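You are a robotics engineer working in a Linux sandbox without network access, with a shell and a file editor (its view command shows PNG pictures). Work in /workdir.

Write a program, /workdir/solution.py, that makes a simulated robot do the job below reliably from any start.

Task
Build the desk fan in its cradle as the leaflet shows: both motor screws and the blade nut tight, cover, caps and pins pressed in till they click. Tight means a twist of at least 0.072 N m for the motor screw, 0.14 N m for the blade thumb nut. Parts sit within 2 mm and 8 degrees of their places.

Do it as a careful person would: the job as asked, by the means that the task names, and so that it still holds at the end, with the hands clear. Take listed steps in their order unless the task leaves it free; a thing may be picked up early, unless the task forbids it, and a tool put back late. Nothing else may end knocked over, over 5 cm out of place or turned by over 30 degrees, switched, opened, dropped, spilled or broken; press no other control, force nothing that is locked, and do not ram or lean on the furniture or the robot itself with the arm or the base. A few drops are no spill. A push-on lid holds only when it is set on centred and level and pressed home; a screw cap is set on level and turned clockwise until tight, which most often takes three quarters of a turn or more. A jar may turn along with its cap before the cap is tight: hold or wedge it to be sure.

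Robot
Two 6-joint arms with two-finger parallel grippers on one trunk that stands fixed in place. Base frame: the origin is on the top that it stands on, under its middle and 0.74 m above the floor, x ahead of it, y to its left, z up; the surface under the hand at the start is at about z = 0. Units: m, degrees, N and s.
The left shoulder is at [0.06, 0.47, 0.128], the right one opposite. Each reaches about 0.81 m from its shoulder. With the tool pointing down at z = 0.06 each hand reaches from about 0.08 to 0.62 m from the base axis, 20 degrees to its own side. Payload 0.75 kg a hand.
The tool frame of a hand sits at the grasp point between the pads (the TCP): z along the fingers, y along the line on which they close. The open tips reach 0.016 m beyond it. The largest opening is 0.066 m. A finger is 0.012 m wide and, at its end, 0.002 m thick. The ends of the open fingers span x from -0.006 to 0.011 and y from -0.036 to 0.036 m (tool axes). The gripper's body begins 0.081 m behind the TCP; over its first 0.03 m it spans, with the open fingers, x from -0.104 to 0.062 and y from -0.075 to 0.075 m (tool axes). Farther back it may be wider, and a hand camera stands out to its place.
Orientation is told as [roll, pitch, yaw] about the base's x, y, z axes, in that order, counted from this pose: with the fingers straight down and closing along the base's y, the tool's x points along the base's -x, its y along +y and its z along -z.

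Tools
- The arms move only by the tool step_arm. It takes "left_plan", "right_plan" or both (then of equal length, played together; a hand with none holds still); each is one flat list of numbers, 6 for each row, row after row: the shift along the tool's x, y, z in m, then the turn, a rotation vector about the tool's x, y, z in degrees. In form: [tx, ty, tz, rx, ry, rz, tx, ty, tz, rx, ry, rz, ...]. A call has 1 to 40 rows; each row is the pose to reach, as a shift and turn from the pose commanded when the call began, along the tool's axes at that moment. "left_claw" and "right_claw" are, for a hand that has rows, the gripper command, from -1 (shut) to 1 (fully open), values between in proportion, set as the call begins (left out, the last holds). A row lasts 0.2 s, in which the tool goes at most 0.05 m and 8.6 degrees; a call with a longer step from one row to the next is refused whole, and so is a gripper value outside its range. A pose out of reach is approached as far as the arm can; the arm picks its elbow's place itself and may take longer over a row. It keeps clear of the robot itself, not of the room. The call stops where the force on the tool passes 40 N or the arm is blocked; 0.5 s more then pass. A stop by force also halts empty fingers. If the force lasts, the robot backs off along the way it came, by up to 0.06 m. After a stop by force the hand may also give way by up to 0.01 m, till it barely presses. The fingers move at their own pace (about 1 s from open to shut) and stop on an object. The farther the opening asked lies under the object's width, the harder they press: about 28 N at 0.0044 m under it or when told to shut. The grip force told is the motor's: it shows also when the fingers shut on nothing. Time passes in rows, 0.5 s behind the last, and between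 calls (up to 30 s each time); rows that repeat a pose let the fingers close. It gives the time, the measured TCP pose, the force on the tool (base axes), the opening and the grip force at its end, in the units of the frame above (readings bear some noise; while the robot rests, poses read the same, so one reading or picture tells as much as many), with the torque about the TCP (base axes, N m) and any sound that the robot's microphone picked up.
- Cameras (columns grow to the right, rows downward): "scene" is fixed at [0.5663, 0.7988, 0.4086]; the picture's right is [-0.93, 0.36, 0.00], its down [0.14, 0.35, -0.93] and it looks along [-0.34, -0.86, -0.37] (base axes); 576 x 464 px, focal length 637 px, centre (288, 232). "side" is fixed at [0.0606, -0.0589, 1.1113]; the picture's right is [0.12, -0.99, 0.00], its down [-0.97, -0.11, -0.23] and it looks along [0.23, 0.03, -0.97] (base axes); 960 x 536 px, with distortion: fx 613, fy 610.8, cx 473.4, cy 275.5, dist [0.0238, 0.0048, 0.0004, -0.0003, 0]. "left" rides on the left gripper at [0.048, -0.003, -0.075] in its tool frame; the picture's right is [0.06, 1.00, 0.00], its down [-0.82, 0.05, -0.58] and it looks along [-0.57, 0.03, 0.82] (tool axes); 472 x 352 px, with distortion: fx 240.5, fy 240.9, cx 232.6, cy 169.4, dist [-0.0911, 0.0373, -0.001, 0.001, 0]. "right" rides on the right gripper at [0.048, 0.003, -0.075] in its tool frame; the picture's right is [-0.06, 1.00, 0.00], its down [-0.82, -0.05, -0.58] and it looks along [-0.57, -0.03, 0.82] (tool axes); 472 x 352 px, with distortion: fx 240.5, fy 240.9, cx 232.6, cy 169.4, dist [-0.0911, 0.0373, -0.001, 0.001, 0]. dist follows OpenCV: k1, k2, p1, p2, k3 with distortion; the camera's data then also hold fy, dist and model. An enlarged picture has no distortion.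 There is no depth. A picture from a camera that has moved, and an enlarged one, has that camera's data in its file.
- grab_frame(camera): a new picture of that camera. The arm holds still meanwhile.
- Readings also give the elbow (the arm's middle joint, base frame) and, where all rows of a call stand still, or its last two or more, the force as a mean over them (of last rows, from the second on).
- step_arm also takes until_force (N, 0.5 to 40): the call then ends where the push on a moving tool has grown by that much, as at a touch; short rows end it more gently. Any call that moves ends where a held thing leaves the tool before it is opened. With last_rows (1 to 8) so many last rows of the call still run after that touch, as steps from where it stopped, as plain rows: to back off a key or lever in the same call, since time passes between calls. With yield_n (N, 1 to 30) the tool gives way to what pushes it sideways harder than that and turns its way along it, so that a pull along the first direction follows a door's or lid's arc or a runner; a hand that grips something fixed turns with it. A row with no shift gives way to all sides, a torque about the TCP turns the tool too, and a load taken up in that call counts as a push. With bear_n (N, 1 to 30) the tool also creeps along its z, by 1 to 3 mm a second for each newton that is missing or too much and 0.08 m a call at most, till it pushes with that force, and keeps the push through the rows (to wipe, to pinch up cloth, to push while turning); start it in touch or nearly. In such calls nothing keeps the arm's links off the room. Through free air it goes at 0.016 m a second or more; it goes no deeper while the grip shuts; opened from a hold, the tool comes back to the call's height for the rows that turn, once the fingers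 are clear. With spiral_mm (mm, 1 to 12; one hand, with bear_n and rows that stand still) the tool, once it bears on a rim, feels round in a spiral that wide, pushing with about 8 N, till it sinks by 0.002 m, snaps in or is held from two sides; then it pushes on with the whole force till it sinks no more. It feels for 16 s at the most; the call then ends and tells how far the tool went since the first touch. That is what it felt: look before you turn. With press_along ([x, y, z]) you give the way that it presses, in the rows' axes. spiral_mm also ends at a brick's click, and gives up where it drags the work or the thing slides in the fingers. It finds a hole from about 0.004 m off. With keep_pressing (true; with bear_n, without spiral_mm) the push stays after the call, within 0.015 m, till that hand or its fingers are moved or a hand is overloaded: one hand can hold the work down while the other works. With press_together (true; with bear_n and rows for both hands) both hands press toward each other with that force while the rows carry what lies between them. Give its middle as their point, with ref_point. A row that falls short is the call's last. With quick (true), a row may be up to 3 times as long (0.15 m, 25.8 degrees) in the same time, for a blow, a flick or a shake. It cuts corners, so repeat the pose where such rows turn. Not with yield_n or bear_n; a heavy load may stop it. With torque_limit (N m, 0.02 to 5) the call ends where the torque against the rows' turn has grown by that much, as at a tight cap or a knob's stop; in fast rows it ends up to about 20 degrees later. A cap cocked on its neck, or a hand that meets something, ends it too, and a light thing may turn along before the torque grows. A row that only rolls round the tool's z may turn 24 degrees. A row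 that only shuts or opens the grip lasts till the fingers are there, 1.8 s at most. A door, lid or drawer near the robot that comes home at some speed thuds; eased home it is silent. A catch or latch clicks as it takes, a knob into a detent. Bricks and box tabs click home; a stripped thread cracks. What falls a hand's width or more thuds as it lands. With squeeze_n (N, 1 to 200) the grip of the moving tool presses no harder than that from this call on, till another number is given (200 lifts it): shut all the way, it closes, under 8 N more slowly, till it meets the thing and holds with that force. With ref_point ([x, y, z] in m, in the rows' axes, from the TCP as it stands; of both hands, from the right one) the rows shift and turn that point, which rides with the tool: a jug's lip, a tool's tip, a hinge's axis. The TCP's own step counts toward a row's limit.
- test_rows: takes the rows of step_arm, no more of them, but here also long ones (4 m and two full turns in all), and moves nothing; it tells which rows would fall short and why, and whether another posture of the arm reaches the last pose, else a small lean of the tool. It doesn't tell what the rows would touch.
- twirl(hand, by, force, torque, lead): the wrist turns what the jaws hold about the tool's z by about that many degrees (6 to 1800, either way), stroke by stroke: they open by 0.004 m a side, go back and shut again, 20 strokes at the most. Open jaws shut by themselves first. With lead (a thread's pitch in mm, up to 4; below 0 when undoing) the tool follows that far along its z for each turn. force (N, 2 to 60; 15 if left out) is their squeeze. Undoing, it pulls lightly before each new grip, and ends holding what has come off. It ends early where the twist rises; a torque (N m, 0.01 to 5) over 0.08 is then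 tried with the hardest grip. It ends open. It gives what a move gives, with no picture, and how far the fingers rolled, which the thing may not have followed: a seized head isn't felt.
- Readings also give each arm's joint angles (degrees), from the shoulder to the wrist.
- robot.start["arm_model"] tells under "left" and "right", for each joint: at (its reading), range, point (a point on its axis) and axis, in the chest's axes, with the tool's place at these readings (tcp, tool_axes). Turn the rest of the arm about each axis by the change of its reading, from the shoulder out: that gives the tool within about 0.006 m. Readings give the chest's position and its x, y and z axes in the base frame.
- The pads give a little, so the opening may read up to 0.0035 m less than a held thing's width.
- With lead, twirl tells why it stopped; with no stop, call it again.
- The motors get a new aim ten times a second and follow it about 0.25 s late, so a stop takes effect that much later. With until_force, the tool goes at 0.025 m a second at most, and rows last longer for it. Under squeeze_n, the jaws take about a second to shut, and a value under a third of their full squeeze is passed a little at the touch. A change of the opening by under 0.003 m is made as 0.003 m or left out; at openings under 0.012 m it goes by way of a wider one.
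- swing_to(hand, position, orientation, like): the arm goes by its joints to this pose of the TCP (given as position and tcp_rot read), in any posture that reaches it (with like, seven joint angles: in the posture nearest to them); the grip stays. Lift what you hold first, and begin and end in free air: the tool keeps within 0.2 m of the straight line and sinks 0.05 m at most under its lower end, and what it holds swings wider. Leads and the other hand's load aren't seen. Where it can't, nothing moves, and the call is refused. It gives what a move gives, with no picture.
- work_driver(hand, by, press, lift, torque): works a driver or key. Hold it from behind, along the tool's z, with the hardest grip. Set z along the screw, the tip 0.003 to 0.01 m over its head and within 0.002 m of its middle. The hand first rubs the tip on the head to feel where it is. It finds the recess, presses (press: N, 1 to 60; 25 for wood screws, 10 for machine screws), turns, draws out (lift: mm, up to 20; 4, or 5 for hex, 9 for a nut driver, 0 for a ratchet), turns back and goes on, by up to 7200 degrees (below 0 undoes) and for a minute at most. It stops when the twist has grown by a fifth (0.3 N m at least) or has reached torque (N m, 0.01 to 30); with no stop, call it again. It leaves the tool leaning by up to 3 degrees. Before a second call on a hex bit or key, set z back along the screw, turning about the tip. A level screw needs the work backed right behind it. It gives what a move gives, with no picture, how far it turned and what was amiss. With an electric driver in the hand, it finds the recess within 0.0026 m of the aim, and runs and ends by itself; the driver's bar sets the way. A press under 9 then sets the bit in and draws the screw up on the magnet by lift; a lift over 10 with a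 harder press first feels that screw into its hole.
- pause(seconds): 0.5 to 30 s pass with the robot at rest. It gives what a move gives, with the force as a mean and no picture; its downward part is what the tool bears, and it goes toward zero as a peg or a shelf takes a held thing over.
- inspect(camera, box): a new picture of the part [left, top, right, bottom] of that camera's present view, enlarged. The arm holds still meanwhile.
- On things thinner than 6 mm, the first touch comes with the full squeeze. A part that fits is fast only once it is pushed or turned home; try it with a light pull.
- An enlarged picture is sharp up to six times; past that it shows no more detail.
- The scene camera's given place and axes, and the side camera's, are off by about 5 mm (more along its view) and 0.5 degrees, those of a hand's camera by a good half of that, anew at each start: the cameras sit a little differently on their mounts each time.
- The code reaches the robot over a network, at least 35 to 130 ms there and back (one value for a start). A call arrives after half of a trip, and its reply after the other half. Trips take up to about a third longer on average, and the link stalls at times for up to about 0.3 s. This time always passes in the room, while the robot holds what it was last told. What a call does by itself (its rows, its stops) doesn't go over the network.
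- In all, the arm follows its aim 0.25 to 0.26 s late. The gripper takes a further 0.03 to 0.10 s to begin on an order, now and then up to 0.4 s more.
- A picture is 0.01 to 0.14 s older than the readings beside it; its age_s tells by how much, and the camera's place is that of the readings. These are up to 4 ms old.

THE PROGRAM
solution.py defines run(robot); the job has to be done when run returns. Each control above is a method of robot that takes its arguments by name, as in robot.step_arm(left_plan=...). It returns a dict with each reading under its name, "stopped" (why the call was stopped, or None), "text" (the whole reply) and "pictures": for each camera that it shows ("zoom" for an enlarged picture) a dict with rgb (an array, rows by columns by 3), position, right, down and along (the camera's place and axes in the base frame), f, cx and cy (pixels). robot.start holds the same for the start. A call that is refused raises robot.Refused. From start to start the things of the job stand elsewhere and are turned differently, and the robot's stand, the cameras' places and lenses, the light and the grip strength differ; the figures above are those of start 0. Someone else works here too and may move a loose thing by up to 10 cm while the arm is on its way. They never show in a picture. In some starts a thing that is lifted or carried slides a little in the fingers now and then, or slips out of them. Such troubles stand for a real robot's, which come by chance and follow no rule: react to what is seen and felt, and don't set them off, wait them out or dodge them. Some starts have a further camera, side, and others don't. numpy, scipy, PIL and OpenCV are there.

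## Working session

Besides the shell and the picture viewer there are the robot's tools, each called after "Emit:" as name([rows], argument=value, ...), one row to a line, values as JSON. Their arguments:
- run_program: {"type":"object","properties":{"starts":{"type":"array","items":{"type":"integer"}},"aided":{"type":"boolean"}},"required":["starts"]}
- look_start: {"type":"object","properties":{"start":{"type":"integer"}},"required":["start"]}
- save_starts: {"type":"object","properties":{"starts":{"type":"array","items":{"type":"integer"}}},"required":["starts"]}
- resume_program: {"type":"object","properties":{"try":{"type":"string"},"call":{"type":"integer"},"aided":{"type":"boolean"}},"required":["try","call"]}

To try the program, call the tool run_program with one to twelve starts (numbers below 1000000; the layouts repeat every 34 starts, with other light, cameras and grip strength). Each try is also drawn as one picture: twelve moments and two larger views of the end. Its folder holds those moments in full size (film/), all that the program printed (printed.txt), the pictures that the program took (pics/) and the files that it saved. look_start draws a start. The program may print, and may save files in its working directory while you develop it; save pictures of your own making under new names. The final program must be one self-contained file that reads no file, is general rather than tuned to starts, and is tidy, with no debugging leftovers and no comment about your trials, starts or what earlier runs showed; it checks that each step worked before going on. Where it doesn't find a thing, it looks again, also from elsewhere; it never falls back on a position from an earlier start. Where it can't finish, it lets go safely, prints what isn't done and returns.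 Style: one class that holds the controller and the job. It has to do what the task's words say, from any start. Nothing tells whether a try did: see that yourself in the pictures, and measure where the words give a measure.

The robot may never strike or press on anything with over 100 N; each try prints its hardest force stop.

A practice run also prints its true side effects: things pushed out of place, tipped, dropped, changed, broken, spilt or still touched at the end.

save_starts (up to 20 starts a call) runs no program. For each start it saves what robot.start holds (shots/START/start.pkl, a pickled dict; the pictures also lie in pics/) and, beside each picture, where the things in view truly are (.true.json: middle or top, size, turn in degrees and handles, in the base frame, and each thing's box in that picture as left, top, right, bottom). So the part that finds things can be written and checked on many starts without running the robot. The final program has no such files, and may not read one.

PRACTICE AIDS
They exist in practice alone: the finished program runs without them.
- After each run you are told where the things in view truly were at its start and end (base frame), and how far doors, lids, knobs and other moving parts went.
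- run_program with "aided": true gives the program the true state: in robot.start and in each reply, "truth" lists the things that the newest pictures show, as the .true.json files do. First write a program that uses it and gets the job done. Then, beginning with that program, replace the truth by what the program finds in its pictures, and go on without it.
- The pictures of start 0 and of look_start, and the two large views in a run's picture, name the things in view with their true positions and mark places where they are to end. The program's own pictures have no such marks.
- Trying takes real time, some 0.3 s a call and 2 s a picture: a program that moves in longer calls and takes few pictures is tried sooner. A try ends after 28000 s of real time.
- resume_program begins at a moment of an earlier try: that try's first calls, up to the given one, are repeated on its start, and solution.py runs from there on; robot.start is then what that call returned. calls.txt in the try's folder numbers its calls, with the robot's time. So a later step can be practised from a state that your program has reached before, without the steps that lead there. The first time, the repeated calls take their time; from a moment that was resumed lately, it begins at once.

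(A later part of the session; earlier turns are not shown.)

```bash
cd /workdir; cat src/00_head.py src/10_models.py src/12_parts.py src/15_tables.py
```

```text
"""Builds the desk fan in its cradle, in the order of the leaflet.

The arms' readings are too rough for the fits, so every grasp and every
insertion is steered by the hand cameras: edge models of the parts are fitted
to enlarged pictures, which gives the pose of the target and of the held part
relative to the fingers.

Poses are 4 x 4 matrices in metres. Part drawings are in millimetres.
"""
import contextlib
import itertools
from types import SimpleNamespace

import cv2
import numpy as np
from scipy.spatial.transform import Rotation

MM, DEG = 1e-3, np.pi / 180
UNITS = np.array([MM, MM, MM, DEG, DEG, DEG])
DOWN = np.diag([-1.0, 1.0, -1.0, 1.0])


# ---------------------------------------------------------------- geometry

def shift(x=0.0, y=0.0, z=0.0):
    pose = np.eye(4)
    pose[:3, 3] = x, y, z
    return pose


def turn(x=0.0, y=0.0, z=0.0):
    """The turn by a rotation vector in degrees."""
    return motion(np.radians([0, 0, 0, x, y, z]))


def motion(step):
    """The pose of a shift (m) and a rotation vector (rad)."""
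    pose = shift(*step[:3])
    pose[:3, :3] = cv2.Rodrigues(np.array(step[3:], float))[0]
    return pose


def step_of(pose):
    return np.r_[pose[:3, 3], Rotation.from_matrix(pose[:3, :3]).as_rotvec()]


def inverse(pose):
    back = np.eye(4)
    back[:3, :3] = pose[:3, :3].T
    back[:3, 3] = -pose[:3, :3].T @ pose[:3, 3]
    return back


def apply(pose, points):
    return np.asarray(points) @ pose[:3, :3].T + pose[:3, 3]


def norm(vectors):
    return np.linalg.norm(vectors, axis=-1)


def unit(vectors):
    return vectors / np.maximum(norm(vectors), 1e-12)[..., None]


def heading(pose):
    return np.degrees(np.arctan2(pose[1, 0], pose[0, 0]))


def tilt(pose):
    return np.degrees(np.arccos(np.clip(pose[2, 2], -1, 1)))


def lying(x, y, yaw=0.0, z=0.0):
    return shift(x, y, z) @ turn(z=yaw)


def lie(part, height, lean):
    """The pose of a part with its middle that high (mm) and its axis tilted that far."""
    return shift(z=height * MM) @ turn(y=lean) @ shift(*-part.model.middle)


def belly_down(pose):
    """The pose spun about its z till its x points as far up as it can."""
    return pose @ turn(z=np.degrees(np.arctan2(pose[2, 1], pose[2, 0])))


def raised(pose, height):
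    return shift(z=height) @ pose


def blend(start, end, share):
    return start @ motion(step_of(inverse(start) @ end) * share)


def hinge(axis, angles):
    poses = np.tile(np.eye(4), np.shape(angles) + (1, 1))
    a, b = (axis + 1) % 3, (axis + 2) % 3
    poses[..., a, a] = poses[..., b, b] = np.cos(angles)
    poses[..., b, a], poses[..., a, b] = np.sin(angles), -np.sin(angles)
    return poses


# -------------------------------------------------------------------- arms
# Joint angles are in radians and count the same way round for both arms.

AXES, CRANK = (2, 1, 1, 0, 1, 0), 0.05955
LINKS = (shift(), shift(), shift(CRANK, 0, 0.3) @ turn(y=-90), shift(0.3), shift(), shift())
FLANGE = shift(0.1997) @ turn(y=90)
LOWEST = np.radians([-150, -60, 20, -150, 14, -166])
HIGHEST = np.radians([150, 66, 165, 150, 120, 166])


def chain(base, angles):
    """The frames of the six joints and of the tool, for one or many postures."""
    frames, frame = [], base
    for link, axis, angle in zip(LINKS, AXES, np.moveaxis(np.asarray(angles), -1, 0)):
        frame = frame @ link @ hinge(axis, angle)
        frames.append(frame)
    return np.stack(frames + [frame @ FLANGE], -3)


def jacobian(frames, point):
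    axes = frames[np.arange(6), :3, AXES]
    return np.r_[np.cross(axes, point - frames[:6, :3, 3]).T, axes.T]


def posture(base, pose):
    """The joint angles that reach the tool pose, or None."""
    wrist = inverse(base) @ pose @ inverse(FLANGE)
    (x, y, z), upper = wrist[:3, 3], np.hypot(CRANK, 0.3)
    cosine = (x * x + y * y + z * z - upper ** 2 - 0.09) / (0.6 * upper)
    if abs(cosine) > 1:
        return None
    bend, crank, waist = np.arccos(cosine), np.arctan2(CRANK, 0.3), np.arctan2(y, x)
    lift = np.arctan2(np.hypot(x, y), z) - np.arctan2(0.3 * np.sin(bend), upper + 0.3 * cosine)
    rest = hinge(1, np.pi / 2 - lift - bend) @ hinge(2, -waist) @ wrist
    angles = np.array([waist, lift - crank, bend + crank, np.arctan2(rest[1, 0], -rest[2, 0]),
                       np.arccos(np.clip(rest[0, 0], -1, 1)), np.arctan2(rest[0, 1], rest[0, 2])])
    return angles if (angles > LOWEST).all() and (angles < HIGHEST).all() else None


# ------------------------------------------------------------ part drawings
# A tint is the mix of red, green and blue in which a face stands out from
# what lies beyond its edge.

LIGHT, DARK = (0.3, 0.4, 0.3), (-0.3, -0.4, -0.3)
GREEN, ORANGE, TEAL = (-1, 1, 0), (0.7, -0.35, -0.35), (-1, 0.5, 0.5)
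BRASS, ROSY, BLUE = (0.7, 0.3, -1), (1, 0, 0), (-0.7, -0.3, 1)
ANY = (0, 0, 0)


def disc(r, x=0.0, y=0.0):
    a = np.linspace(0, 2 * np.pi, 72, endpoint=False)
    return np.c_[x + r * np.cos(a), y + r * np.sin(a)]


def oblong(x0, x1, y0, y1, r=0.0):
    x0, x1, y0, y1 = min(x0, x1), max(x0, x1), min(y0, y1), max(y0, y1)
    arcs = np.split(disc(r), 4)
    corners = [(x1 - r, y1 - r), (x0 + r, y1 - r), (x0 + r, y0 + r), (x1 - r, y0 + r)]
    return np.vstack([np.vstack([arcs[i], arcs[(i + 1) % 4][:1]]) + c for i, c in enumerate(corners)])


def drawing(step, faces=(), tubes=(), lines=(), floor=0.0):
    """An edge model with a relief map that tells what the part hides.

    faces: (height, tint, outline, holes...), seen from above; no tint, no edges.
    tubes: (start, end, start radius, end radius, tint), seen by their outlines.
    lines: (tint, points...), with the face on their left.
    floor: the height under which the faces hide nothing.
    """
    lines = list(lines)
    for z, tint, outline, *holes in faces:
        if tint is not None:
            lines += [rim(tint, z, loop) for loop in [outline] + [hole[::-1] for hole in holes]]
    points, tangents, tints = [np.zeros((0, 3))], [np.zeros((0, 3))], []
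    for tint, *path in lines:
        path = np.array(path, float)
        run = np.r_[0, np.cumsum(norm(np.diff(path, axis=0)))]
        count = max(int(round(run[-1] / step)), 2)
        at = (np.arange(count) + 0.5) * run[-1] / count
        piece = np.searchsorted(run, at) - 1
        along = unit(path[piece + 1] - path[piece])
        points.append(path[piece] + along * (at - run[piece])[:, None])
        tangents.append(along)
        tints += [tint] * count
    relief = np.full((800, 800), -np.inf, np.float32)
    for z, _, *loops in sorted(faces, key=lambda face: face[0]):
        mask = np.zeros(relief.shape, np.uint8)
        cv2.fillPoly(mask, [np.round((loop * 2 + 400) * 16).astype(np.int32) for loop in loops], 1, shift=4)
        relief[cv2.erode(mask, np.ones((3, 3), np.uint8)) > 0] = z * MM
    tubes = [(np.array(a) * MM, np.array(b) * MM, ra * MM, rb * MM, tint) for a, b, ra, rb, tint in tubes]
    points = np.vstack(points) * MM
    return SimpleNamespace(points=points, tangents=np.vstack(tangents), tints=np.array(tints, float).reshape(-1, 3),
                           tubes=tubes, relief=relief, step=step * MM, floor=floor * MM,
                           top=max(float(relief.max()), 0.0), doubt=0.3 * MM / np.ptp(points, axis=0).max(),
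                           middle=np.array([0, 0, (points[:, 2].min() + points[:, 2].max()) / 2]))


def post(r, z0, z1, tint, x=0.0, y=0.0):
    return (x, y, z0), (x, y, z1), r, r, tint


def rim(tint, z, loop):
    return (tint, *np.c_[np.vstack([loop, loop[:1]]), np.full(len(loop) + 1, z)])


def round_about(points, count):
    """Copies of the points, turned evenly about z."""
    points = np.array(points, float)
    return [points @ turn(z=360 * i / count)[:points.shape[1], :points.shape[1]].T for i in range(count)]


CORNERS = list(itertools.product((1, -1), repeat=2))


def cradle_drawing():
    faces, tubes, lines = [(8, LIGHT, oblong(-79.5, 79.5, -111.5, 111.5)), (5.8, LIGHT, oblong(116.9, 149.2, -118, 118))], [], []
    for a, b in CORNERS:
        bracket = np.array([(77.65, 68.4), (77.65, 106.8), (40.4, 106.8), (40.4, 99.95), (70.8, 99.95), (70.8, 68.4)]) * (a, b)
        faces += [(8, DARK, bracket[::a * b]), (17, None, bracket)]
        lines.append((DARK, *np.c_[bracket[:3], [24.2] * 3][::a * b]))
    for y in range(-100, 101, 40):
        faces += [(30, None, disc(6.8, 133.05, y)), (5.8, DARK, disc(6.8, 133.05, y))]
        tubes.append(post(6.8, 5.8, 30, DARK, 133.05, y))
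    return drawing(2.5, faces, tubes, lines)


def housing_drawing():
    shell = oblong(-70, 70, -99, 99, 6)
    faces = [(46, LIGHT, shell, oblong(-66.8, 66.8, -37.8, 95.7, 1), oblong(-66.8, 66.8, -95.7, -41, 1)),
             (0.9, GREEN, shell), (39, None, oblong(-69, 69, -98, -39)),
             (38.2, LIGHT, disc(66.6, 0, 29), disc(64.15, 0, 29)), (15.1, LIGHT, disc(17.3, 0, 29), disc(15, 0, 29))]
    faces += [(46, LIGHT, disc(7.5, 58 * a, 29 + 58 * b), disc(3.5, 58 * a, 29 + 58 * b)) for a, b in CORNERS]
    faces += [(22.2, LIGHT, disc(6.1, x, 29), disc(2.8, x, 29)) for x in (26, -26)]
    return drawing(1.5, faces)


def motor_drawing():
    ear = disc(7.2, 26)[np.r_[-22:23]]
    faces = [(24.3, ANY, disc(13.2)), (24.3, None, disc(14)), (27.1, BRASS, disc(5.9)), (46, None, disc(3)), (0, DARK, disc(14))]
    lines = []
    for s in (1, -1):
        faces.append((21.4, None, s * np.vstack([(10, -9.1), (20, -7.1), ear, (20, 7.1), (10, 9.1)]), disc(3.3, 26 * s)))
        lines += [(LIGHT, *np.c_[s * ear, [21.4] * len(ear)]), rim(LIGHT, 21.4, disc(3.3, 26 * s)[::-1]),
                  (LIGHT, (12 * s, -9.1 * s, 21.4), (20 * s, -7.1 * s, 21.4)),
                  (LIGHT, (20 * s, 7.1 * s, 21.4), (12 * s, 9.1 * s, 21.4))]
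    return drawing(1, faces, [post(3, 29, 44, ANY)], lines)


def tipped_motor_drawing():
    tubes = [post(14, 1.3, 23.7, ANY), post(3, 27.4, 45.5, ANY), post(5.7, 24.3, 27.4, BRASS)]
    return drawing(1, (), tubes, [rim(ANY, z, disc(r)) for z, r in ((1.3, 14.1), (5, 14), (24.2, 13.6), (27.4, 5.7), (45.5, 2.9))])


def screw_drawing():
    rims = [rim(ANY, z, disc(r)) for z, r in ((17, 2.85), (17, 3.6), (15.7, 4.5), (12.9, 4.5), (0.8, 2.4))]
    return drawing(0.5, (), [post(4.5, 12.9, 15.7, ANY), post(2.48, 0.8, 12.9, ANY)], rims)


def rotor_drawing():
    blade = [(27, -17, 1.6), (49.2, -22.2, 1.6), (59.2, -14.7, 1.6), (59.9, 11.9, 10), (51.2, 16.9, 10), (13, 0.6, 10)]
    lines = [(LIGHT, *edge) for edge in round_about(blade, 5) + round_about(np.c_[disc(13)[1:11], [10] * 10], 5)]
    faces = [(6, None, face) for face in round_about([(13, -4), (56, 0), (59.9, 11.9), (51.2, 16.9), (13, 0.6)], 5)]
    return drawing(1.5, faces + [(10, None, disc(13))], (), lines + [rim(LIGHT, 10, disc(3)[::-1])])


def nut_drawing():
    a = np.linspace(0, 2 * np.pi, 120, endpoint=False)
    lobes = (12.4 + 0.58 * np.cos(10 * a))[:, None] * np.c_[np.cos(a), np.sin(a)]
    return drawing(1, [(14, ORANGE, lobes), (2.5, ORANGE, lobes)], [post(12.8, 2.5, 14, ORANGE)])


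def battery_drawing():
    return drawing(1.5, [(18, ROSY, oblong(-20.1, 20.1, -8.2, 8.2)), (17.5, None, oblong(-32.5, 32.5, -9.2, 9.2))],
                   [((-30, y, 9), (30, y, 9), 9.2, 9.2, TEAL) for y in (9.2, -9.2)])


def board_drawing():
    faces = [(1.6, GREEN, oblong(-22, 22, -17, 17), disc(1.9, 16), disc(1.9, -16)), (11, (1, -0.5, 0.5), disc(8.2)), (28, None, disc(2.9))]
    return drawing(1, faces, [post(2.9, 12, 25, BRASS)], [rim(BRASS, 28, disc(1.6))])


def cover_drawing():
    shell = oblong(-70, 70, -28.5, 28.5, 6)
    return drawing(1.5, [(19, LIGHT, shell, disc(4.2, 38, -1.6)), (6, LIGHT, shell)])


def wheel_drawing():
    return drawing(1, [(13, ANY, disc(12.7)), (10, None, disc(14.2)), (0, ANY, disc(14.1))], [post(13.9, 0, 11, ANY)])


def guard_drawing():
    shell = oblong(-70, 70, -70, 70, 6)
    return drawing(1.5, [(19, LIGHT, shell, disc(64.1), *[disc(4.4, 58.2 * a, 58.2 * b) for a, b in CORNERS]),
                         (6, LIGHT, shell), (19, None, disc(65)), (28.2, LIGHT, disc(20.1), disc(16.5))])


def pin_drawing():
    tubes = [post(6.45, 23.5, 30.5, ANY), post(2.7, 2.6, 23.5, ANY), ((0, 0, 0), (0, 0, 2.6), 1.4, 2.7, ANY)]
    return drawing(0.8, (), tubes, [rim(ANY, 32, disc(5.4)), rim(ANY, 23.5, disc(6.45)), rim(ANY, 0, disc(1.4))])


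def hub_drawing():
    pale = (0, 0.3, 0.7)
    return drawing(1.2, [(9.2, ORANGE, disc(19.1)), (5.8, ORANGE, disc(19.1))], (),
                   [rim(pale, 11, disc(11.4)), rim(pale, 11, disc(10.6)[::-1])])


def driver_drawing():
    """The electric driver, from the tip of its bit."""
    cross = np.vstack(round_about([(5, -1.2), (5, 1.2), (1.2, 1.2)], 4))
    pad = [(-20.3, y, z) for y, z in ((13, 126.1), (13, 190.3), (-13, 190.3), (-13, 126.1), (13, 126.1))]
    tubes = [post(5.9, 123, 210, BLUE, 14.6 * a, 14.8 * b) for a, b in CORNERS] + [post(3.3, 28, 58, ANY)]
    lines = [rim(LIGHT, 220.8, cross), (BLUE, *pad), (ANY, *np.c_[disc(3.2)[24:49], [13.3] * 25]), (ANY, (0, 0, 0), (0, 0, 0.1))]
    return drawing(2, [(216, None, oblong(-19.8, 19.8, -20.2, 20.2, 5.5))], tubes, lines, 116)


def part(name, model, blocks, fold, level, hold, width, spare=16, closings=None, lies=(), holds=()):
    """A kind of part, with its origin in the middle of its underside.

    blocks: the room it takes, as in BENCH. fold: how often it repeats in a full turn (0: round).
    level: the height of its plainest edges as it lies on the bench.
    hold: where the fingers' ends go; width: how wide it is there; spare: how much wider they open.
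    closings: the turns about z of the line on which they close, from y.
    lies: for a part with a head and a shank, how it may lie: the height of its middle and the tilt of its axis.
    holds: how it is then held, the first way to fit it and all to move it about: how far along its axis, the width there,
    how far under the axis, the fingers' turn from across it, their greatest lean toward its top, the cost.
    """
    balls = [np.c_[model.points, np.full(len(model.points), MM)][::max(len(model.points) // 70, 1)]]
    balls += [np.linspace((*a, ra), (*b, rb), 4) for a, b, ra, rb, _ in model.tubes]
    balls = np.vstack(balls)
    return SimpleNamespace(name=name, model=model, blocks=np.array(blocks, float), balls=balls, fold=fold, level=level,
                           radius=(norm(balls[:, :2]) + balls[:, 3]).max(),
                           hold=np.array(hold) * MM, width=width * MM, spare=spare * MM, lies=lies, holds=holds,
                           closings=np.arange(0, 360, 15) if closings is None else closings)


def round_block(r, top):
    return 0, 0, 0, r, r, r, top


CRADLE = cradle_drawing()
LEAFLET = drawing(5, (), (), [(LIGHT, (85, 210, 152), (0, 210, 5), (0, -210, 5), (85, -210, 152))])
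WHIRL = drawing(5, [(10, LIGHT, disc(61))])
ACROSS = (0, 180)
HOUSING = part("housing", housing_drawing(), [(0, 0, 0, 70, 99, 6, 46)], 1, 43, (0, 29, 6.5), 34.6,
               closings=(0, 180, 20, 160, 200, 340, 40, 140, 220, 320))
# Once the housing is in the cradle, the fingers may go between its walls.
HOLLOW = np.array([(0, 0, 0, 70, 99, 6, 3), (0, -68.5, 0, 69, 29.5, 0, 39), (0, 29, 0, 17.3, 17.3, 17.3, 15)]
                  + [(x, 0, 0, 1.6, 97, 0, 46) for x in (68.4, -68.4)] + [(0, y, 0, 68, 1.6, 0, 46) for y in (97.4, -39.4, -97.4)]
                  + [(58 * a, 29 + 58 * b, 0, 9, 9, 9, 46) for a, b in CORNERS] + [(x, 29, 0, 6, 6, 6, 22) for x in (26, -26)]
                  + [(x, 29 + y, 30 * i, 1.4, 18, 0, 38) for i, (x, y) in enumerate(disc(65)[::6])])
MOTOR = part("motor", motor_drawing(), [round_block(14, 27), (0, 0, 0, 33.2, 7.2, 7, 21.4), round_block(3, 46)], 2, 23,
             (0, 0, 14.5), 28, closings=(0, 180, 12, 168, 192, 348))
TIPPED_MOTOR = part("tipped motor", tipped_motor_drawing(), [round_block(14, 46)], 0, 14, (0, 0, 37), 6, 12,
                    lies=[(14, 90), (22, 90)], holds=[(38, 6, 4, 0, 50, 0), (9, 28, 3, 0, 10, 3)])
SCREW = part("motor screw", screw_drawing(), [round_block(4.5, 17)], 0, 4, (0, 0, 12.5), 9, 10,
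             lies=[(3.7, 80), (11.7, 80), (8.1, 180)], holds=[(14.3, 9, 3, 0, 50, 0), (14.3, 10.5, 3, 22, 50, 2), (14.3, 10.5, 3, -22, 50, 2)])
BLADES = [(*apply(turn(z=yaw), (x, y, 0))[:2], yaw, length, width, 4, 10) for yaw in range(0, 360, 72)
          for x, y, length, width in ((49, -2.5, 11, 19.5), (29, -4, 10, 13))]
ROTOR = part("rotor", rotor_drawing(), [round_block(20, 10), *BLADES], 5, 6, (0, 0, 6), 26, 6)
NUT = part("blade nut", nut_drawing(), [round_block(13, 14)], 10, 13, (0, 0, 4), 25.5, closings=np.arange(0, 360, 18))
BATTERY = part("battery", battery_drawing(), [(0, 0, 0, 33, 18.5, 6, 18)], 2, 13, (0, 0, 5.5), 37, closings=ACROSS)
BOARD = part("speed board", board_drawing(), [(0, 0, 0, 22, 17, 0, 13), round_block(3, 28)], 2, 3,
             (0, 0, 4.5), 16.4, 12)
COVER = part("battery cover", cover_drawing(), [(0, 0, 0, 70, 28.5, 6, 19)], 1, 19, (0, 0, 9), 57, 9, ACROSS)
WHEEL = part("speed wheel cap", wheel_drawing(), [round_block(14, 13)], 0, 11, (0, 0, 4), 27.6)
GUARD = part("front guard", guard_drawing(), [(0, 0, 0, 70, 70, 6, 19), round_block(20, 28)], 4, 21, (0, 0, 21.5), 40)
PIN = part("push pin", pin_drawing(), [round_block(6.5, 32)], 0, 5, (0, 0, 27), 12.9, 10,
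           lies=[(5, 80), (13, 80), (8, 97), (11, 63), (16, 180)],
           holds=[(27, 12.9, 4.5, 0, 50, 0), (27, 14.4, 4.5, 22, 50, 2), (27, 14.4, 4.5, -22, 50, 2), (18, 5.4, 3.5, 0, 50, 2),
                  (18, 6.9, 3.5, 22, 50, 4), (18, 6.9, 3.5, -22, 50, 4), (10, 5.4, 2.5, 0, 50, 4), (27.6, 9, -2.3, 90, 50, 5)])
HUB = part("hub cap", hub_drawing(), [round_block(19.1, 11)], 0, 10, (0, 0, 4), 38.2)
DRIVER = part("electric driver", driver_drawing(), [(0, 0, 0, 21, 21, 5, 220)], 1, 220, (0, 0, 157), 42, 24)

# A finger as a wedge of half spaces (x, y from the pad outward, z | limit), a little oversize.
FINGER_WEDGE = np.array([[1, 0, 0.39, 0.0158], [-1, 0, 0.39, 0.0100], [0, -1, -0.02, -0.0002],
                         [0, 1, 0.42, 0.0100], [0, 1, 0, 0.028], [1, 0, 0, 0.032], [0, 0, 1, 0.0172],
                         [0, 0, -1, 0.09]])
# The robot as balls (frame, x, y, z, radius in mm); a finger's y counts from its pad.
BODY = np.array([(1, 0, 0, z, 55) for z in (110, 180, 250, 300)] + [(2, 0, 0, 0, 55)]
                + [(2, x, 0, 0, 40) for x in range(60, 301, 48)] + [(6, 0, 0, z, 42) for z in (-160, -120)]
                + [(6, x, y, -86, 20) for x in (-8, 8) for y in range(-60, 61, 24)]
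                + [(6, 51, 0, -74, 19), (6, 35, 0, -100, 22), (6, -55, 0, -135, 32)]
                + [(6, x, y, z, 22) for x, z in ((-98, -113), (-76, -116), (-92, -138)) for y in (-10, 10)], float)
FINGER = np.array([(x, 1 + 0.28 * back, 15 - back, 1 + 0.19 * back) for back in (0, 3, 7, 12, 19, 28, 40, 55)
                   for x in np.linspace(-1.9 - 0.21 * back, 6.9 + 0.12 * back, 3)])
# How far (degrees) friction lets each joint trail its aim.
PLAY = np.radians([0.1, 0.65, 0.3, 0.13, 0.15, 0.13])
STIFFNESS = np.array([80, 265, 227, 10, 37, 10])
FINGER_ENDS, OPEN = np.array([3, 0, 16]) * MM, 66 * MM
# Nearer than this to the axis of its waist, an arm's wrist can't be steered.
WRIST_OUT = 0.085
PARKED = np.radians([-50, -18, 112, 0, 80, 0])
# How far (mm, degrees) an arm's stand, its joint zeros and its camera may be off.
DOUBT = np.r_[np.array([60, 60, 2, 0.5, 0.5, 1.2]) * UNITS, np.radians([0.01, 0.4, 0.4, 3, 2.5, 2.5]),
              np.array([3, 3, 3.5, 0.25, 0.25, 0.25]) * UNITS]

# The bench round the cradle as blocks: x, y, yaw, half length, half width, corner radius, top (mm).
BENCH = {
    "back wall": [(925, 0, 0, 500, 1500, 0, 2000)],
    "side wall": [(0, -1097, 0, 1500, 500, 0, 2000)],
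    "leaflet": [(400, 0, 0, 250 - 25 * i, 270, 0, 45 * (i + 1)) for i in range(6)],
    "spares": [(359, 456, 0, 63, 143, 0, 44)],
    "stand": [(37.5, 423.5, 0, 98, 36, 0, 70), (78, 425, 0, 18, 18, 18, 205)],
    "plate": [(0, 0, 0, 79.5, 111.5, 0, 8)],
    "brackets": [(x * a, y * b, 0, dx, dy, 0, 24.2) for a in (1, -1) for b in (1, -1)
                 for x, y, dx, dy in ((74.2, 87.6, 3.5, 19.2), (59, 103.4, 18.6, 3.5))],
    "rack": [(133, 0, 0, 16, 118, 0, 6)] + [(133, y, 0, 7, 7, 7, 38 if y > 50 else 32) for y in range(-100, 101, 40)],
}
FAN = np.array([(0, 0, 0, 70, 99, 6, 75)], float)
# Round its own base the robot refuses to take a hand into this block.
KEEP_OUT = np.array([(0, 0, 0, 100, 81, 49, 85)], float)
# Where a screw's tip is in each post of the rack.
POSTS = np.array([(133.05, y, 21) for y in range(100, -101, -40)]) * MM
# The cost above which a grasp is taken only if there is no better way.
AWKWARD = 22
RING = np.c_[disc(0.015)[::9], np.zeros(8)]
BENCH_TOP = SimpleNamespace(part=None, pose=shift())
AREA = (-330, 400), (-600, 520)
SPOTS = [(x, y) for i, y in enumerate((0.4, 0.23, 0.07, -0.1, -0.26, -0.4, -0.53))
         for x in (-0.23, -0.07, 0.11, 0.28)[::(-1) ** i]
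         if not (x > 0.2 and abs(y) < 0.15 or x < 0 and y > 0.3 or x < -0.2 and y < -0.3)] + [(-0.18, -0.52)]


class Trouble(Exception):
    """A step didn't work out."""
```

```bash
cd /workdir; cat src/20_robot.py src/30_vision.py
```

```text
class FanBuilder:
    def __init__(self, robot):
        self.robot, self.reply = robot, robot.start
        self.random = np.random.default_rng(0)
        self.blocks = {name: np.array(blocks, float) for name, blocks in BENCH.items()}
        self.left, self.right = self.arms = [self.new_arm("left", 1), self.new_arm("right", -1)]
        self.things, self.heard, self.scenes, self.shaft = [], [], [], None
        self.add_thing(DRIVER, shift(-0.0045, 0.424, 0.006))
        self.note(robot.start)
        self.note_stands()

    def new_arm(self, name, side):
        lens = self.reply["pictures"][name]
        arm = SimpleNamespace(name=name, side=side, stand=shift(0.06, side * 0.47, 0.128), load=None,
                              signs=np.array([-side, 1, 1, -side, 1, -side]), aim=self.told_pose(name),
                              lag=np.array([PLAY, -PLAY]), way=np.zeros(6, int), errors=np.zeros(18), sights=[],
                              size=np.array(lens["rgb"].shape[1::-1]), lens=lens,
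                              parked=PARKED * (side, 1, 1, 1, 1, 1), adrift=False)
        arm.told_mount = inverse(arm.aim) @ self.told_camera(lens)
        arm.base, arm.zeros, arm.mount = self.geometry(arm, arm.errors)
        return arm

    # -------------------------------------------------------------- readings

    def told_pose(self, name):
        pose = shift(*self.reply[name + "_position"])
        pose[:3, :3] = Rotation.from_euler("xyz", self.reply[name + "_tcp_rot"], degrees=True).as_matrix()
        return pose @ DOWN

    @staticmethod
    def told_camera(shot):
        pose = shift(*shot["position"])
        pose[:3, :3] = Rotation.from_matrix(np.c_[shot["right"], shot["down"], shot["along"]]).as_matrix()
        return pose

    @staticmethod
    def geometry(arm, errors):
        """The shoulder's pose in the cradle's frame, the joint zeros and the camera's mount."""
        return shift(-0.293, 0.02) @ arm.stand @ motion(errors[:6]), errors[6:12], arm.told_mount @ motion(errors[12:])

    def told_angles(self, arm, pose):
        """The read joint angles, sharpened by a read tool pose."""
        angles = np.radians(np.delete(self.reply[arm.name + "_joint angles"], 2)) * arm.signs
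        frames = chain(arm.stand, angles)
        miss = np.r_[pose[:3, 3] - frames[6, :3, 3], step_of(pose @ inverse(frames[6]))[3:]]
        weight = np.array([20, 20, 20, 3, 3, 3])
        rows = np.r_[jacobian(frames, pose[:3, 3]) * weight[:, None], np.eye(6)]
        return angles + np.linalg.lstsq(rows, np.r_[miss * weight, np.zeros(6)], rcond=None)[0]

    def note(self, reply):
        self.reply = reply
        self.heard.append(reply.get("heard") or "")
        for arm in self.arms:
            arm.read = self.told_angles(arm, self.told_pose(arm.name))
            arm.width = reply[arm.name + "_width"]
        return reply

    def note_stands(self):
        middle = (self.left.base[:2, 3] + self.right.base[:2, 3]) / 2 / MM
        self.blocks["pole"] = np.array([(middle[0] - 60, middle[1], 0, 58, 58, 58, 40),
                                        (middle[0] - 70, middle[1], 0, 40, 30, 10, 2000)])
        for arm in self.arms:
            x, y = arm.base[:2, 3] / MM
            self.blocks[arm.name + " base"] = np.array([(x, y, 0, 104, 104, 90, 25), (x, y, 0, 72, 72, 72, 160),
                                                        (x - 140, y, 0, 60, 50, 0, 90)])

    @staticmethod
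    def angles(arm):
        return arm.read + arm.zeros

    def tool(self, arm):
        """Where the tool truly is, in the cradle's frame."""
        return chain(arm.base, self.angles(arm))[6]

    def other(self, arm):
        return self.right if arm is self.left else self.left

    # ------------------------------------------------------------ clearances

    def balls(self, arm, angles, width, load):
        """Centres (posture, ball) and radii of the arm's body, then its fingers, then its load."""
        fingers = np.vstack([(FINGER * MM + (0, width / 2, 0, 0)) * (1, side, 1, 1) for side in (1, -1)])
        balls = [BODY[:, 1:] * MM, fingers]
        if load is not None:
            balls.append(np.c_[apply(load.pose, load.part.balls[:, :3]), load.part.balls[:, 3]])
        balls = np.vstack(balls)
        owners = np.r_[BODY[:, 0], np.full(len(balls) - len(BODY), 6)].astype(int)
        frames = chain(arm.base, np.atleast_2d(angles))[:, owners]
        return np.einsum("nbij,bj->nbi", frames[..., :3, :3], balls[:, :3]) + frames[..., :3, 3], balls[:, 3]

    def gaps(self, centres, ignore=(), blocks=None):
        """The distance from each point to the nearest block."""
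        if blocks is None:
            blocks = np.vstack([blocks for name, blocks in self.blocks.items() if name not in ignore])
        x, y, yaw, length, width, corner, top = (blocks * (MM, MM, DEG, MM, MM, MM, MM)).T
        dx, dy = centres[..., :1] - x, centres[..., 1:2] - y
        u = np.abs(dx * np.cos(yaw) + dy * np.sin(yaw)) - length + corner
        v = np.abs(dy * np.cos(yaw) - dx * np.sin(yaw)) - width + corner
        beside = np.hypot(np.maximum(u, 0), np.maximum(v, 0)) + np.minimum(np.maximum(u, v), 0) - corner
        above = centres[..., 2:] - top
        inside = np.minimum(np.maximum(beside, above), 0)
        return (np.hypot(np.maximum(beside, 0), np.maximum(above, 0)) + inside).min(-1)

    def clearance(self, arm, angles, width=None, load=None, touching=None, alone=False):
        """For each posture the least gaps of the arm's body and of its fingers with their load.

        touching: the blocks that fingers and load may touch, as they then may the table.
        """
        width = arm.width if width is None else width
        centres, radii = self.balls(arm, angles, width, load)
        count = len(BODY)
        body = np.minimum(self.gaps(centres[:, :count]), centres[:, :count, 2])
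        tips = self.gaps(centres[:, count:], touching or ())
        gaps = np.c_[body, np.minimum(tips, centres[:, count:, 2]) if touching is None else tips] - radii
        hand, upper = slice(11, None), slice(0, 3)
        own = norm(centres[:, hand, None] - centres[:, None, upper]) - radii[hand, None] - radii[upper]
        gaps[:, hand] = np.minimum(gaps[:, hand], own.min(2))
        if norm(centres[:, count, :2] - arm.base[:2, 3]).min() < 0.25:
            told = self.balls(arm, angles - arm.zeros, width, None)[0][:, hand] - (*arm.base[:2, 3], 0)
            barred = (self.gaps(told, blocks=KEEP_OUT) - radii[hand][:told.shape[1]]).min(1)
            gaps[:, 1] = np.minimum(gaps[:, 1], barred)
        if not alone:
            mate = self.other(arm)
            others, sizes = self.balls(mate, self.angles(mate), mate.width, mate.load)
            near = norm(others[0, :, None] - centres[:, 13]).min(1) < 0.5
            if near.any():
                apart = norm(centres[:, :, None] - others[0, near]) - sizes[near] - radii[:, None]
                gaps = np.minimum(gaps, apart.min(2) - 8 * MM)
        frames = chain(arm.base, np.atleast_2d(angles))
        gaps[:, 0] = ((frames[:, 4, :3, 3] - frames[:, 0, :3, 3]) * frames[:, 0, :3, 0]).sum(1) - WRIST_OUT
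        return gaps[:, :count].min(1), gaps[:, count:].min(1)

    def room(self, arm, angles, **options):
        return np.minimum(*self.clearance(arm, angles, load=arm.load, **options))

    # ---------------------------------------------------------------- moving

    @staticmethod
    def spread_out(arm, corners, stride):
        """Postures along the joint-space path, at most a stride (m, or 3 rad per m) apart."""
        path = [corners[0]]
        for start, end in zip(corners, corners[1:]):
            tools = chain(arm.base, np.linspace(start, end, 9))[:, 6]
            turns = norm(np.diff(tools[:, :3, :3], axis=0).reshape(8, 9)) / np.sqrt(2)
            longest = max(norm(np.diff(tools[:, :3, 3], axis=0)).max(), turns.max() / 3, np.abs(end - start).max() / 32)
            path += list(np.linspace(start, end, int(8 * longest / stride) + 2)[1:])

    def route(self, arm, goal, margin=18 * MM):
        """The corners of a free joint-space path to the goal."""
        start = self.angles(arm)
        ends = self.room(arm, [start, goal])

        def free(corners):
            path = self.spread_out(arm, corners, 0.02)
            away = [np.abs(path - end).max(1) * 0.08 for end in (start, goal)]
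            needed = np.minimum(margin, np.minimum(ends[0] + away[0], ends[1] + away[1]) - 2 * MM)
            return (self.room(arm, path) > needed).all()

        def lifted(angles, height):
            higher = posture(arm.base, raised(chain(arm.base, angles)[6], height))
            return angles - (0, height * 2, 0, 0, 0, 0) if higher is None else higher

        if free([start, goal]):
            return [start, goal]
        hubs = np.array([lifted(end, height) for end in (start, goal) for height in (0.04, 0.1, 0.18)])
        centres = np.vstack([hubs, hubs[[1, 4]].mean(0), start, goal, arm.parked])
        outward, inward, tried = [], [], set()
        for spread in (0.1, 0.15, 0.2, 0.3, 0.4, 0.5, 0.6):
            hubs = hubs[self.room(arm, hubs) > min(margin, ends.min() + 5 * MM)]
            outward += [tuple(hub) for hub in hubs if free([start, hub])]
            inward += [tuple(hub) for hub in hubs if free([hub, goal])]
            ways = [np.array([start, *pair, goal]) for pair in set(itertools.product(outward, inward)) - tried]
            for way in sorted(ways, key=lambda way: norm(np.diff(way, axis=0)).sum())[:40]:
                tried.add((tuple(way[1]), tuple(way[2])))
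                if free(way[1:3]):
                    return way
            hubs = np.clip(self.random.normal(np.tile(centres, (3, 1)), spread), LOWEST, HIGHEST)
        raise Trouble(f"no free way for the {arm.name} arm")

    def step(self, arm, rows, **options):
        try:
            stopped = self.note(self.robot.step_arm(**{arm.name + "_plan": rows}, **options))["stopped"]
        except self.robot.Refused as refusal:
            raise Trouble(f"a move was refused: {refusal}") from refusal
        if stopped:
            self.halt(stopped)

    def halt(self, reason):
        for arm in self.arms:
            arm.aim, arm.adrift = self.told_pose(arm.name), True
        raise Trouble(reason)

    def anchor(self, arm):
        """Makes the robot's aim known again after a stop, by a swing to where the arm is."""
        orientation = Rotation.from_matrix((arm.aim @ DOWN)[:3, :3]).as_euler("xyz", degrees=True)
        with contextlib.suppress(self.robot.Refused):
            reply = self.robot.swing_to(hand=arm.name, position=arm.aim[:3, 3].tolist(), orientation=orientation.tolist(),
                                        like=list(self.reply[arm.name + "_joint angles"]))
            arm.adrift = bool(self.note(reply)["stopped"])

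    def send(self, arm, poses, **options):
        """Commands the poses, given as the robot reads them, one to a row."""
        if arm.adrift:
            self.anchor(arm)
        while poses:
            rows = [step_of(inverse(arm.aim) @ pose) / (1, 1, 1, DEG, DEG, DEG) for pose in poses[:40]]
            rows = list(itertools.takewhile(lambda row: norm(row[3:]) < 165, rows))
            self.step(arm, np.ravel(rows).tolist(), **options)
            arm.aim, poses = poses[len(rows) - 1], poses[len(rows):]

    def aim_at(self, arm, aims, **options):
        """Commands the joint angles, given as the robot reads them."""
        poses = [arm.aim]
        for pose in chain(arm.stand, aims)[:, 6]:
            step = step_of(inverse(poses[-1]) @ pose)
            count = int(max(norm(step[:3]) / 0.049, norm(step[3:]) / (8.5 * DEG))) + 1
            poses += [blend(poses[-1], pose, (i + 1) / count) for i in range(count)]
        self.send(arm, poses[1:], **options)

    def drive(self, arm, path, push=0.0, rest=0, learn=True, **options):
        """Runs through the postures, each joint aimed ahead by what friction holds it back."""
        aims, before = [], self.angles(arm)
        for angles in path:
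            change = angles - before
            arm.way = np.where(np.abs(change) > 0.08 * DEG, change > 0, arm.way).astype(int)
            aims.append(angles - arm.zeros - arm.lag[arm.way, range(6)])
            before = np.where(np.abs(change) > 0.08 * DEG, angles, before)
        aims[-1] = aims[-1] + push
        self.aim_at(arm, aims + aims[-1:] * rest, **options)
        if np.abs(self.angles(arm) - path[-1]).max() > 15 * DEG:
            self.halt(f"the {arm.name} arm didn't follow")
        if learn:
            miss = np.clip(self.angles(arm) - path[-1], -1.2 * DEG, 1.2 * DEG)
            arm.lag[arm.way, range(6)] += 0.55 * miss
            arm.lag[1 - arm.way, range(6)] += 0.25 * miss
            middle, play = arm.lag.mean(0), np.clip((arm.lag[0] - arm.lag[1]) / 2, 0.5 * PLAY, 1.6 * PLAY)
            arm.lag = np.array([middle + play, middle - play])

    def travel(self, arm, pose, rest=1):
        """Takes the tool to the pose through free air."""
        goal = pose if np.ndim(pose) == 1 else posture(arm.base, pose)
        if goal is None:
            raise Trouble(f"out of the {arm.name} arm's reach")
        path = self.spread_out(arm, self.route(arm, goal), 0.04 if arm.load is None else 0.018)
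        ease = [path[-1] + (path[-2] - path[-1]) * 0.25] if len(path) > 2 else []
        self.drive(arm, [*path[1:-1], *ease, goal], rest=rest)

    def line(self, arm, pose, stride):
        start = self.tool(arm)
        step = step_of(inverse(start) @ pose)
        count = int(max(norm(step[:3]), norm(step[3:]) / 4) / stride) + 1
        path = [posture(arm.base, blend(start, pose, (i + 1) / count)) for i in range(count)]
        if path[-1] is None:
            raise Trouble(f"out of the {arm.name} arm's reach")
        return [angles for angles in path if angles is not None]

    def glide(self, arm, pose, stride=0.012, **options):
        """Takes the tool straight to the pose."""
        self.drive(arm, self.line(arm, pose, stride), **options)

    def settle(self, arm, pose, within=0.5, point=FINGER_ENDS, height=1.2, tries=10):
        """Nudges the arm till a point of the tool is that near (mm) to its place, sideways and in height."""
        lag = arm.lag.copy()
        for attempt in range(tries + 1):
            miss = (apply(self.tool(arm), point) - apply(pose, point)) / MM
            if attempt > 2 and norm(miss) > 6:
                arm.lag = lag
                raise Trouble(f"something holds the {arm.name} arm back")
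            if norm(miss[:2]) < within and abs(miss[2]) < height or attempt == tries:
                return norm(miss[:2])
            self.glide(arm, pose, rest=1)

    def roll(self, arm, angle, stride=23, rest=0, sink=0.0, **options):
        """Turns the last joint alone, clockwise as seen from behind; returns how far it trails (degrees)."""
        shares = np.linspace(0, 1, int(abs(angle) / stride) + 2)[1:].tolist() + [1] * rest
        self.send(arm, [arm.aim @ turn(z=angle * share) @ shift(z=sink * share) for share in shares], **options)
        return np.degrees(self.told_angles(arm, arm.aim)[5] - arm.read[5])

    def set_claw(self, arm, width):
        self.step(arm, [0.0] * 6, **{arm.name + "_claw": float(np.clip(2 * width / OPEN - 1, -1, 1))})

    def park(self, arm):
        if np.abs(self.angles(arm) - arm.parked).max() > 4 * DEG:
            self.travel(arm, arm.parked, rest=0)

    def pushing(self, arm, point, force):
        """The joint offsets that make the arm push down at a point with that force."""
        return -force * jacobian(chain(arm.base, self.angles(arm)), point)[2] / STIFFNESS

    def relax(self, arm):
        """Aims the arm at where it is, so that it pushes no more."""
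        self.drive(arm, [self.angles(arm)], push=arm.lag[arm.way, range(6)] - arm.lag.mean(0), rest=1, learn=False)

    def press(self, arm, goal, point, forces, rest=3):
        """Pushes down with each force in turn, keeping the tool plumb with the goal; yields after each.

        point: where it pushes, in the tool's frame. What it yields is how far (mm) that is above its goal.
        """
        def height():
            return apply(self.tool(arm), point)[2] - apply(goal, point)[2]

        trim = np.zeros(6)
        for force in forces:
            plumb = posture(arm.base, raised(goal, height()))
            if plumb is None:
                raise Trouble(f"out of the {arm.name} arm's reach")
            trim = np.clip(trim + 0.7 * (plumb - self.angles(arm)), -1.5 * DEG, 1.5 * DEG)
            push = self.pushing(arm, apply(goal, point), force)
            friction = arm.lag.mean(0) + np.array([0, -1, -1, 0, 0, 0]) * np.sign(push) * PLAY
            self.aim_at(arm, [plumb - arm.zeros - friction + push + trim] * (1 + rest))
            yield height() / MM
    # ---------------------------------------------------------- edge fitting

    @staticmethod
    def project(picture, points):
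        """Pixels and depths of points."""
        seen = apply(picture.view, points)
        depth = np.maximum(seen[..., 2], 1e-3)
        return seen[..., :2] / depth[..., None] * picture.f + picture.centre, depth

    @staticmethod
    def hides(model, points, eye):
        """Whether the model stands between the eye and each point (all in its frame)."""
        way = unit(eye - points)
        if not model.top:
            probes = points[:, None] + way[:, None] * np.arange(0.8, 34, 1.2)[:, None] * MM
            hidden = np.zeros(len(points), bool)
            for a, b, ra, rb, _ in model.tubes:
                share = (probes - a) @ (b - a) / norm(b - a) ** 2
                off = norm(probes - a - share[..., None] * (b - a))
                hidden |= ((share > 0) & (share < 1) & (off < ra + (rb - ra) * share - 0.35 * MM)).any(1)
            return hidden
        rise = np.maximum(way[:, 2], 0.05)
        near = np.maximum((model.floor - points[:, 2]) / rise, 1.2 * MM)
        far = np.minimum((model.top - points[:, 2]) / rise, norm(eye - points))
        run = near[:, None] + np.maximum(far - near, 0)[:, None] * np.linspace(0, 1, 48) ** 1.5
        probes = points[:, None] + way[:, None] * run[..., None]
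        cells = np.clip(np.round(probes[..., :2] / MM * 2 + 400).astype(int), 0, 799)
        return (model.relief[cells[..., 1], cells[..., 0]] > probes[..., 2] + 0.3 * MM).any(1)

    @staticmethod
    def behind_fingers(picture, points):
        """Whether a finger stands between the camera and each point."""
        both = np.vstack([inverse(picture.view)[:3, 3], points])
        hidden = np.zeros(len(points), bool)
        for (tool, width), side in itertools.product(picture.hands, (1, -1)):
            local = apply(inverse(tool), both) * (1, side, 1) - (0, width / 2, 0)
            outside = local @ FINGER_WEDGE[:, :3].T - FINGER_WEDGE[:, 3]
            at_eye, at_point = outside[0], outside[1:]
            slope = at_point - at_eye
            cut = -at_eye / np.where(np.abs(slope) < 1e-12, 1e-12, slope)
            enter = np.where(slope < 0, cut, 0).max(1)
            leave = np.where(slope >= 0, cut, 1).min(1)
            hidden |= np.maximum(enter, 0) < np.minimum(leave, 1)
        return hidden

    def edges(self, model, pose, picture, screens=()):
        """The model's edge points that the picture can show, with tangents and tints."""
        eye = inverse(picture.view @ pose)[:3, 3]
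        points, tangents, tints = [model.points], [model.tangents], [model.tints]
        for a, b, ra, rb, tint in model.tubes:
            axis = unit(b - a)
            across = eye - a - axis * ((eye - a) @ axis)
            lean = (ra + (rb - ra) * ((eye - a) @ axis) / norm(b - a)) / max(norm(across), 1e-6)
            if abs(lean) < 0.9:
                count = max(int(norm(b - a) / model.step), 2)
                share = ((np.arange(count) + 0.5) / count)[:, None]
                for side in (1, -1):
                    out = unit(across) * lean + side * np.cross(axis, unit(across)) * np.sqrt(1 - lean ** 2)
                    start, end = a + out * ra, b + out * rb
                    points.append(start + (end - start) * share)
                    tangents.append(np.tile(side * unit(end - start), (count, 1)))
                    tints.append(np.tile(tint, (count, 1)))
        points, tangents, tints = np.vstack(points), np.vstack(tangents), np.vstack(tints)
        pixels, depth = self.project(picture, apply(pose, points))
        shown = (pixels > 4).all(1) & (pixels < np.array(picture.image.shape[1::-1]) - 5).all(1) & (depth > 0.02)
        points, tangents, tints = points[shown], tangents[shown], tints[shown]
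        shown = ~self.hides(model, points, eye) & ~self.behind_fingers(picture, apply(pose, points))
        for other, place in screens:
            into = inverse(place) @ pose
            shown &= ~self.hides(other, apply(into, points), apply(into, eye))
        return points[shown], tangents[shown], tints[shown]

    def outline(self, picture, pose, points, tangents):
        """Pixels, outward normals and pixels per metre of edge points."""
        pixels, depth = self.project(picture, apply(pose, points))
        along = unit(self.project(picture, apply(pose, points + tangents * 1e-4))[0] - pixels)
        return pixels, np.c_[-along[:, 1], along[:, 0]], picture.f / depth

    @staticmethod
    def slopes(picture, pixels, normals, span):
        """How the colour falls across each edge point, up to a span (px) either way, and the sharp part of that."""
        along = np.c_[normals[:, 1], -normals[:, 0]]
        line = pixels[:, None] + normals[:, None] * np.arange(-span - 1, span + 2)[:, None]
        profile = 0
        for aside in (-1.5, 0, 1.5):
            at = (line + aside * along[:, None]).astype(np.float32)
            profile = profile + cv2.remap(picture.image, at, None, cv2.INTER_LINEAR, borderMode=cv2.BORDER_REPLICATE) / 3
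        fall = profile[:, :-2] - profile[:, 2:]
        return fall, fall - cv2.blur(fall, (7, 1), borderType=cv2.BORDER_REPLICATE)

    def proof(self, model, pose, picture, screens):
        """The number of the model's edge points at which an edge stands out from the picture's grain."""
        points, tangents, _ = self.edges(model, pose, picture, screens)
        if len(points) < 6:
            return 0.0
        sharp = norm(cv2.blur(self.slopes(picture, *self.outline(picture, pose, points, tangents)[:2], 13)[1], (1, 5)))
        return np.clip((sharp[:, 12:15].max(1) / (np.median(sharp) + 0.01) - 2.5) / 1.5, 0, 1).sum()

    def match(self, picture, pixels, normals, tints, reach):
        """For each edge point the offset (px) and contrast of the best edge within its reach (px)."""
        span = int(np.clip(np.ceil(reach.max()), 2, 40)) + 2
        fall, sharp = self.slopes(picture, pixels, normals, span + 1)
        fall = np.where(tints.any(1)[:, None], np.einsum("nkc,nc->nk", fall, tints), norm(sharp) * 1.5)
        before, here, after = fall[:, :-2], fall[:, 1:-1], fall[:, 2:]
        offsets = np.arange(-span, span + 1)
        peak = (here > before) & (here >= after) & (np.abs(offsets) <= reach[:, None] + 1)
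        strong = np.maximum(np.where(peak, here, 0).max(1, keepdims=True), 1e-6)
        merit = np.where(peak, np.minimum(here / strong, 0.6), 0) * np.exp(-(offsets / reach[:, None]) ** 2)
        rows, best = np.arange(len(pixels)), merit.argmax(1)
        a, b, c = before[rows, best], here[rows, best], after[rows, best]
        fine = np.clip((a - c) / np.minimum(2 * (a - 2 * b + c), -1e-6), -0.5, 0.5)
        return offsets[best] + fine, np.where(merit[rows, best] > 0, b, 0)

    def fit(self, model, pictures, guess, slack, reach, screens=(), prior=None):
        """Fits the model's pose to the pictures.

        slack: how far (mm, degrees; the model's axes) it may lie from the prior pose.
        reach: how far (mm) from the guess its edges are sought at first.
        The result tells the share of the edges that were found, the share found exactly, a merit
        to choose among fits by, and how sure the pose is.
        """
        pose, prior = guess, guess if prior is None else prior
        stiffness = 1 / np.r_[np.array(slack, float) * UNITS, model.doubt] ** 2
        result = SimpleNamespace(pose=guess, share=0.0, count=0, shown=0, exact=0.0, merit=0.0, grip=np.zeros((6, 6)))
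        reaches = [reach] + [r for r in (4.0, 2.5, 1.5, 1.0) if r < reach] + [0.7, 0.6]
        for number, reach in enumerate(reaches):
            if number in (0, 2):
                sets = [(p, *self.edges(model, pose, p, screens)) for p in pictures]
                sets = [s for s in sets if len(s[1])]
            if not sets:
                return result
            rows, misses, contrasts, noises = [], [], [], []
            for picture, points, tangents, tints in sets:
                pixels, normals, scale = self.outline(picture, pose, points, tangents)
                offset, contrast = self.match(picture, pixels, normals, tints, np.maximum(reach * MM * scale, 1.5))
                to_camera = picture.view @ pose
                seen = apply(to_camera, points)
                pull = np.c_[normals, -(normals * seen[:, :2]).sum(1) / seen[:, 2]] @ to_camera[:3, :3]
                rows.append(np.c_[pull, np.cross(points, pull), (pull * (points - model.middle)).sum(1)])
                misses.append(offset / scale)
                contrasts.append(contrast)
                noises.append(np.hypot(0.25 / scale, 0.08 * MM))
            rows, misses, contrasts, noises = (np.concatenate(x) for x in (rows, misses, contrasts, noises))
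            trust = np.clip((contrasts - 1.0) / 4.0, 0, 1)
            away, change = np.r_[step_of(inverse(prior) @ pose), 0], np.zeros(7)
            for limit in (1.2, 0.8, 0.6, 0.45):
                limit = np.maximum(limit * reach * MM, 4 * noises)
                weight = trust * np.clip(1 - ((misses - rows @ change) / limit) ** 2, 0, 1) ** 2 / (3 * noises) ** 2
                grip = rows.T @ (rows * weight[:, None])
                change = np.linalg.solve(grip + np.diag(stiffness), rows.T @ (weight * misses) - stiffness * away)
            pose = pose @ motion(change[:6])
        off = np.abs(misses - rows @ change) / noises
        found, exact = trust * (off < 3), trust * np.exp(-off ** 2 / 2)
        return SimpleNamespace(pose=pose, share=found.mean(), count=found.sum(), shown=len(found), exact=exact.mean(),
                               merit=exact.sum() * exact.mean(), grip=grip[:6, :6])

    def search(self, model, picture, guess, radius, yaws, grain, keep=3, screens=()):
        """The best few poses among the guess shifted (mm) and turned on the level."""
        pivot = shift(*apply(guess, model.middle))
        blur = max(0.55 * grain * MM * picture.f / self.project(picture, pivot[:3, 3])[1], 0.6)
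        shrink = min(1.0, 1.2 / blur)
        image = cv2.resize(picture.image, None, fx=shrink, fy=shrink, interpolation=cv2.INTER_AREA)
        image = cv2.GaussianBlur(image, (0, 0), blur * shrink)
        fine = min(1.0, 2.2 * shrink)
        edges = self.grain_of(cv2.resize(picture.image, None, fx=fine, fy=fine, interpolation=cv2.INTER_AREA))
        edges = cv2.resize(cv2.GaussianBlur(edges, (0, 0), blur * fine), image.shape[1::-1]) * max(blur * fine, 1) * 1.5
        slopes = np.dstack([cv2.Sobel(image, cv2.CV_32F, 1, 0) / 4, cv2.Sobel(image, cv2.CV_32F, 0, 1) / 4, edges])
        slopes[[0, -1]] = slopes[:, [0, -1]] = 0
        side = np.arange(-int(radius / grain), int(radius / grain) + 1) * grain * MM
        grid = np.array([(x, y, 0) for x in side for y in side if np.hypot(x, y) <= radius * MM + 1e-9])
        found, listed = [], np.inf
        for yaw in yaws:
            pose = pivot @ turn(z=yaw) @ inverse(pivot) @ guess
            if abs(yaw - listed) > 20:
                listed, shown = yaw, self.edges(model, pose, picture, screens)
                points, tangents, tints = (x[::max(len(shown[0]) // 90, 1)] for x in shown)
            if len(points) < 8:
                continue
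            pixels, normals, _ = self.outline(picture, pose, points, tangents)
            at = np.round((self.project(picture, apply(pose, points) + grid[:, None])[0] + 0.5) * shrink - 0.5).astype(int)
            slope = slopes[np.clip(at[..., 1], 0, len(image) - 1), np.clip(at[..., 0], 0, image.shape[1] - 1)]
            (x, y), fall = normals.T, -((slope[..., :3] * normals[:, :1] + slope[..., 3:6] * normals[:, 1:]) * tints).sum(2)
            sharp = slope[..., 6] * (x * x - y * y) + slope[..., 7] * 2 * x * y
            score = np.where(tints.any(1), fall / (np.abs(fall) + 4), sharp).mean(1)
            found.append((score.max(), shift(*grid[score.argmax()]) @ pose, points))
        best = []
        for _, pose, points in sorted(found, key=lambda item: -item[0]):
            if all(norm(apply(pose, points) - apply(other, points)).max() > 4 * grain * MM for other in best):
                best.append(pose)
            if len(best) == keep:
                break
        return best
```

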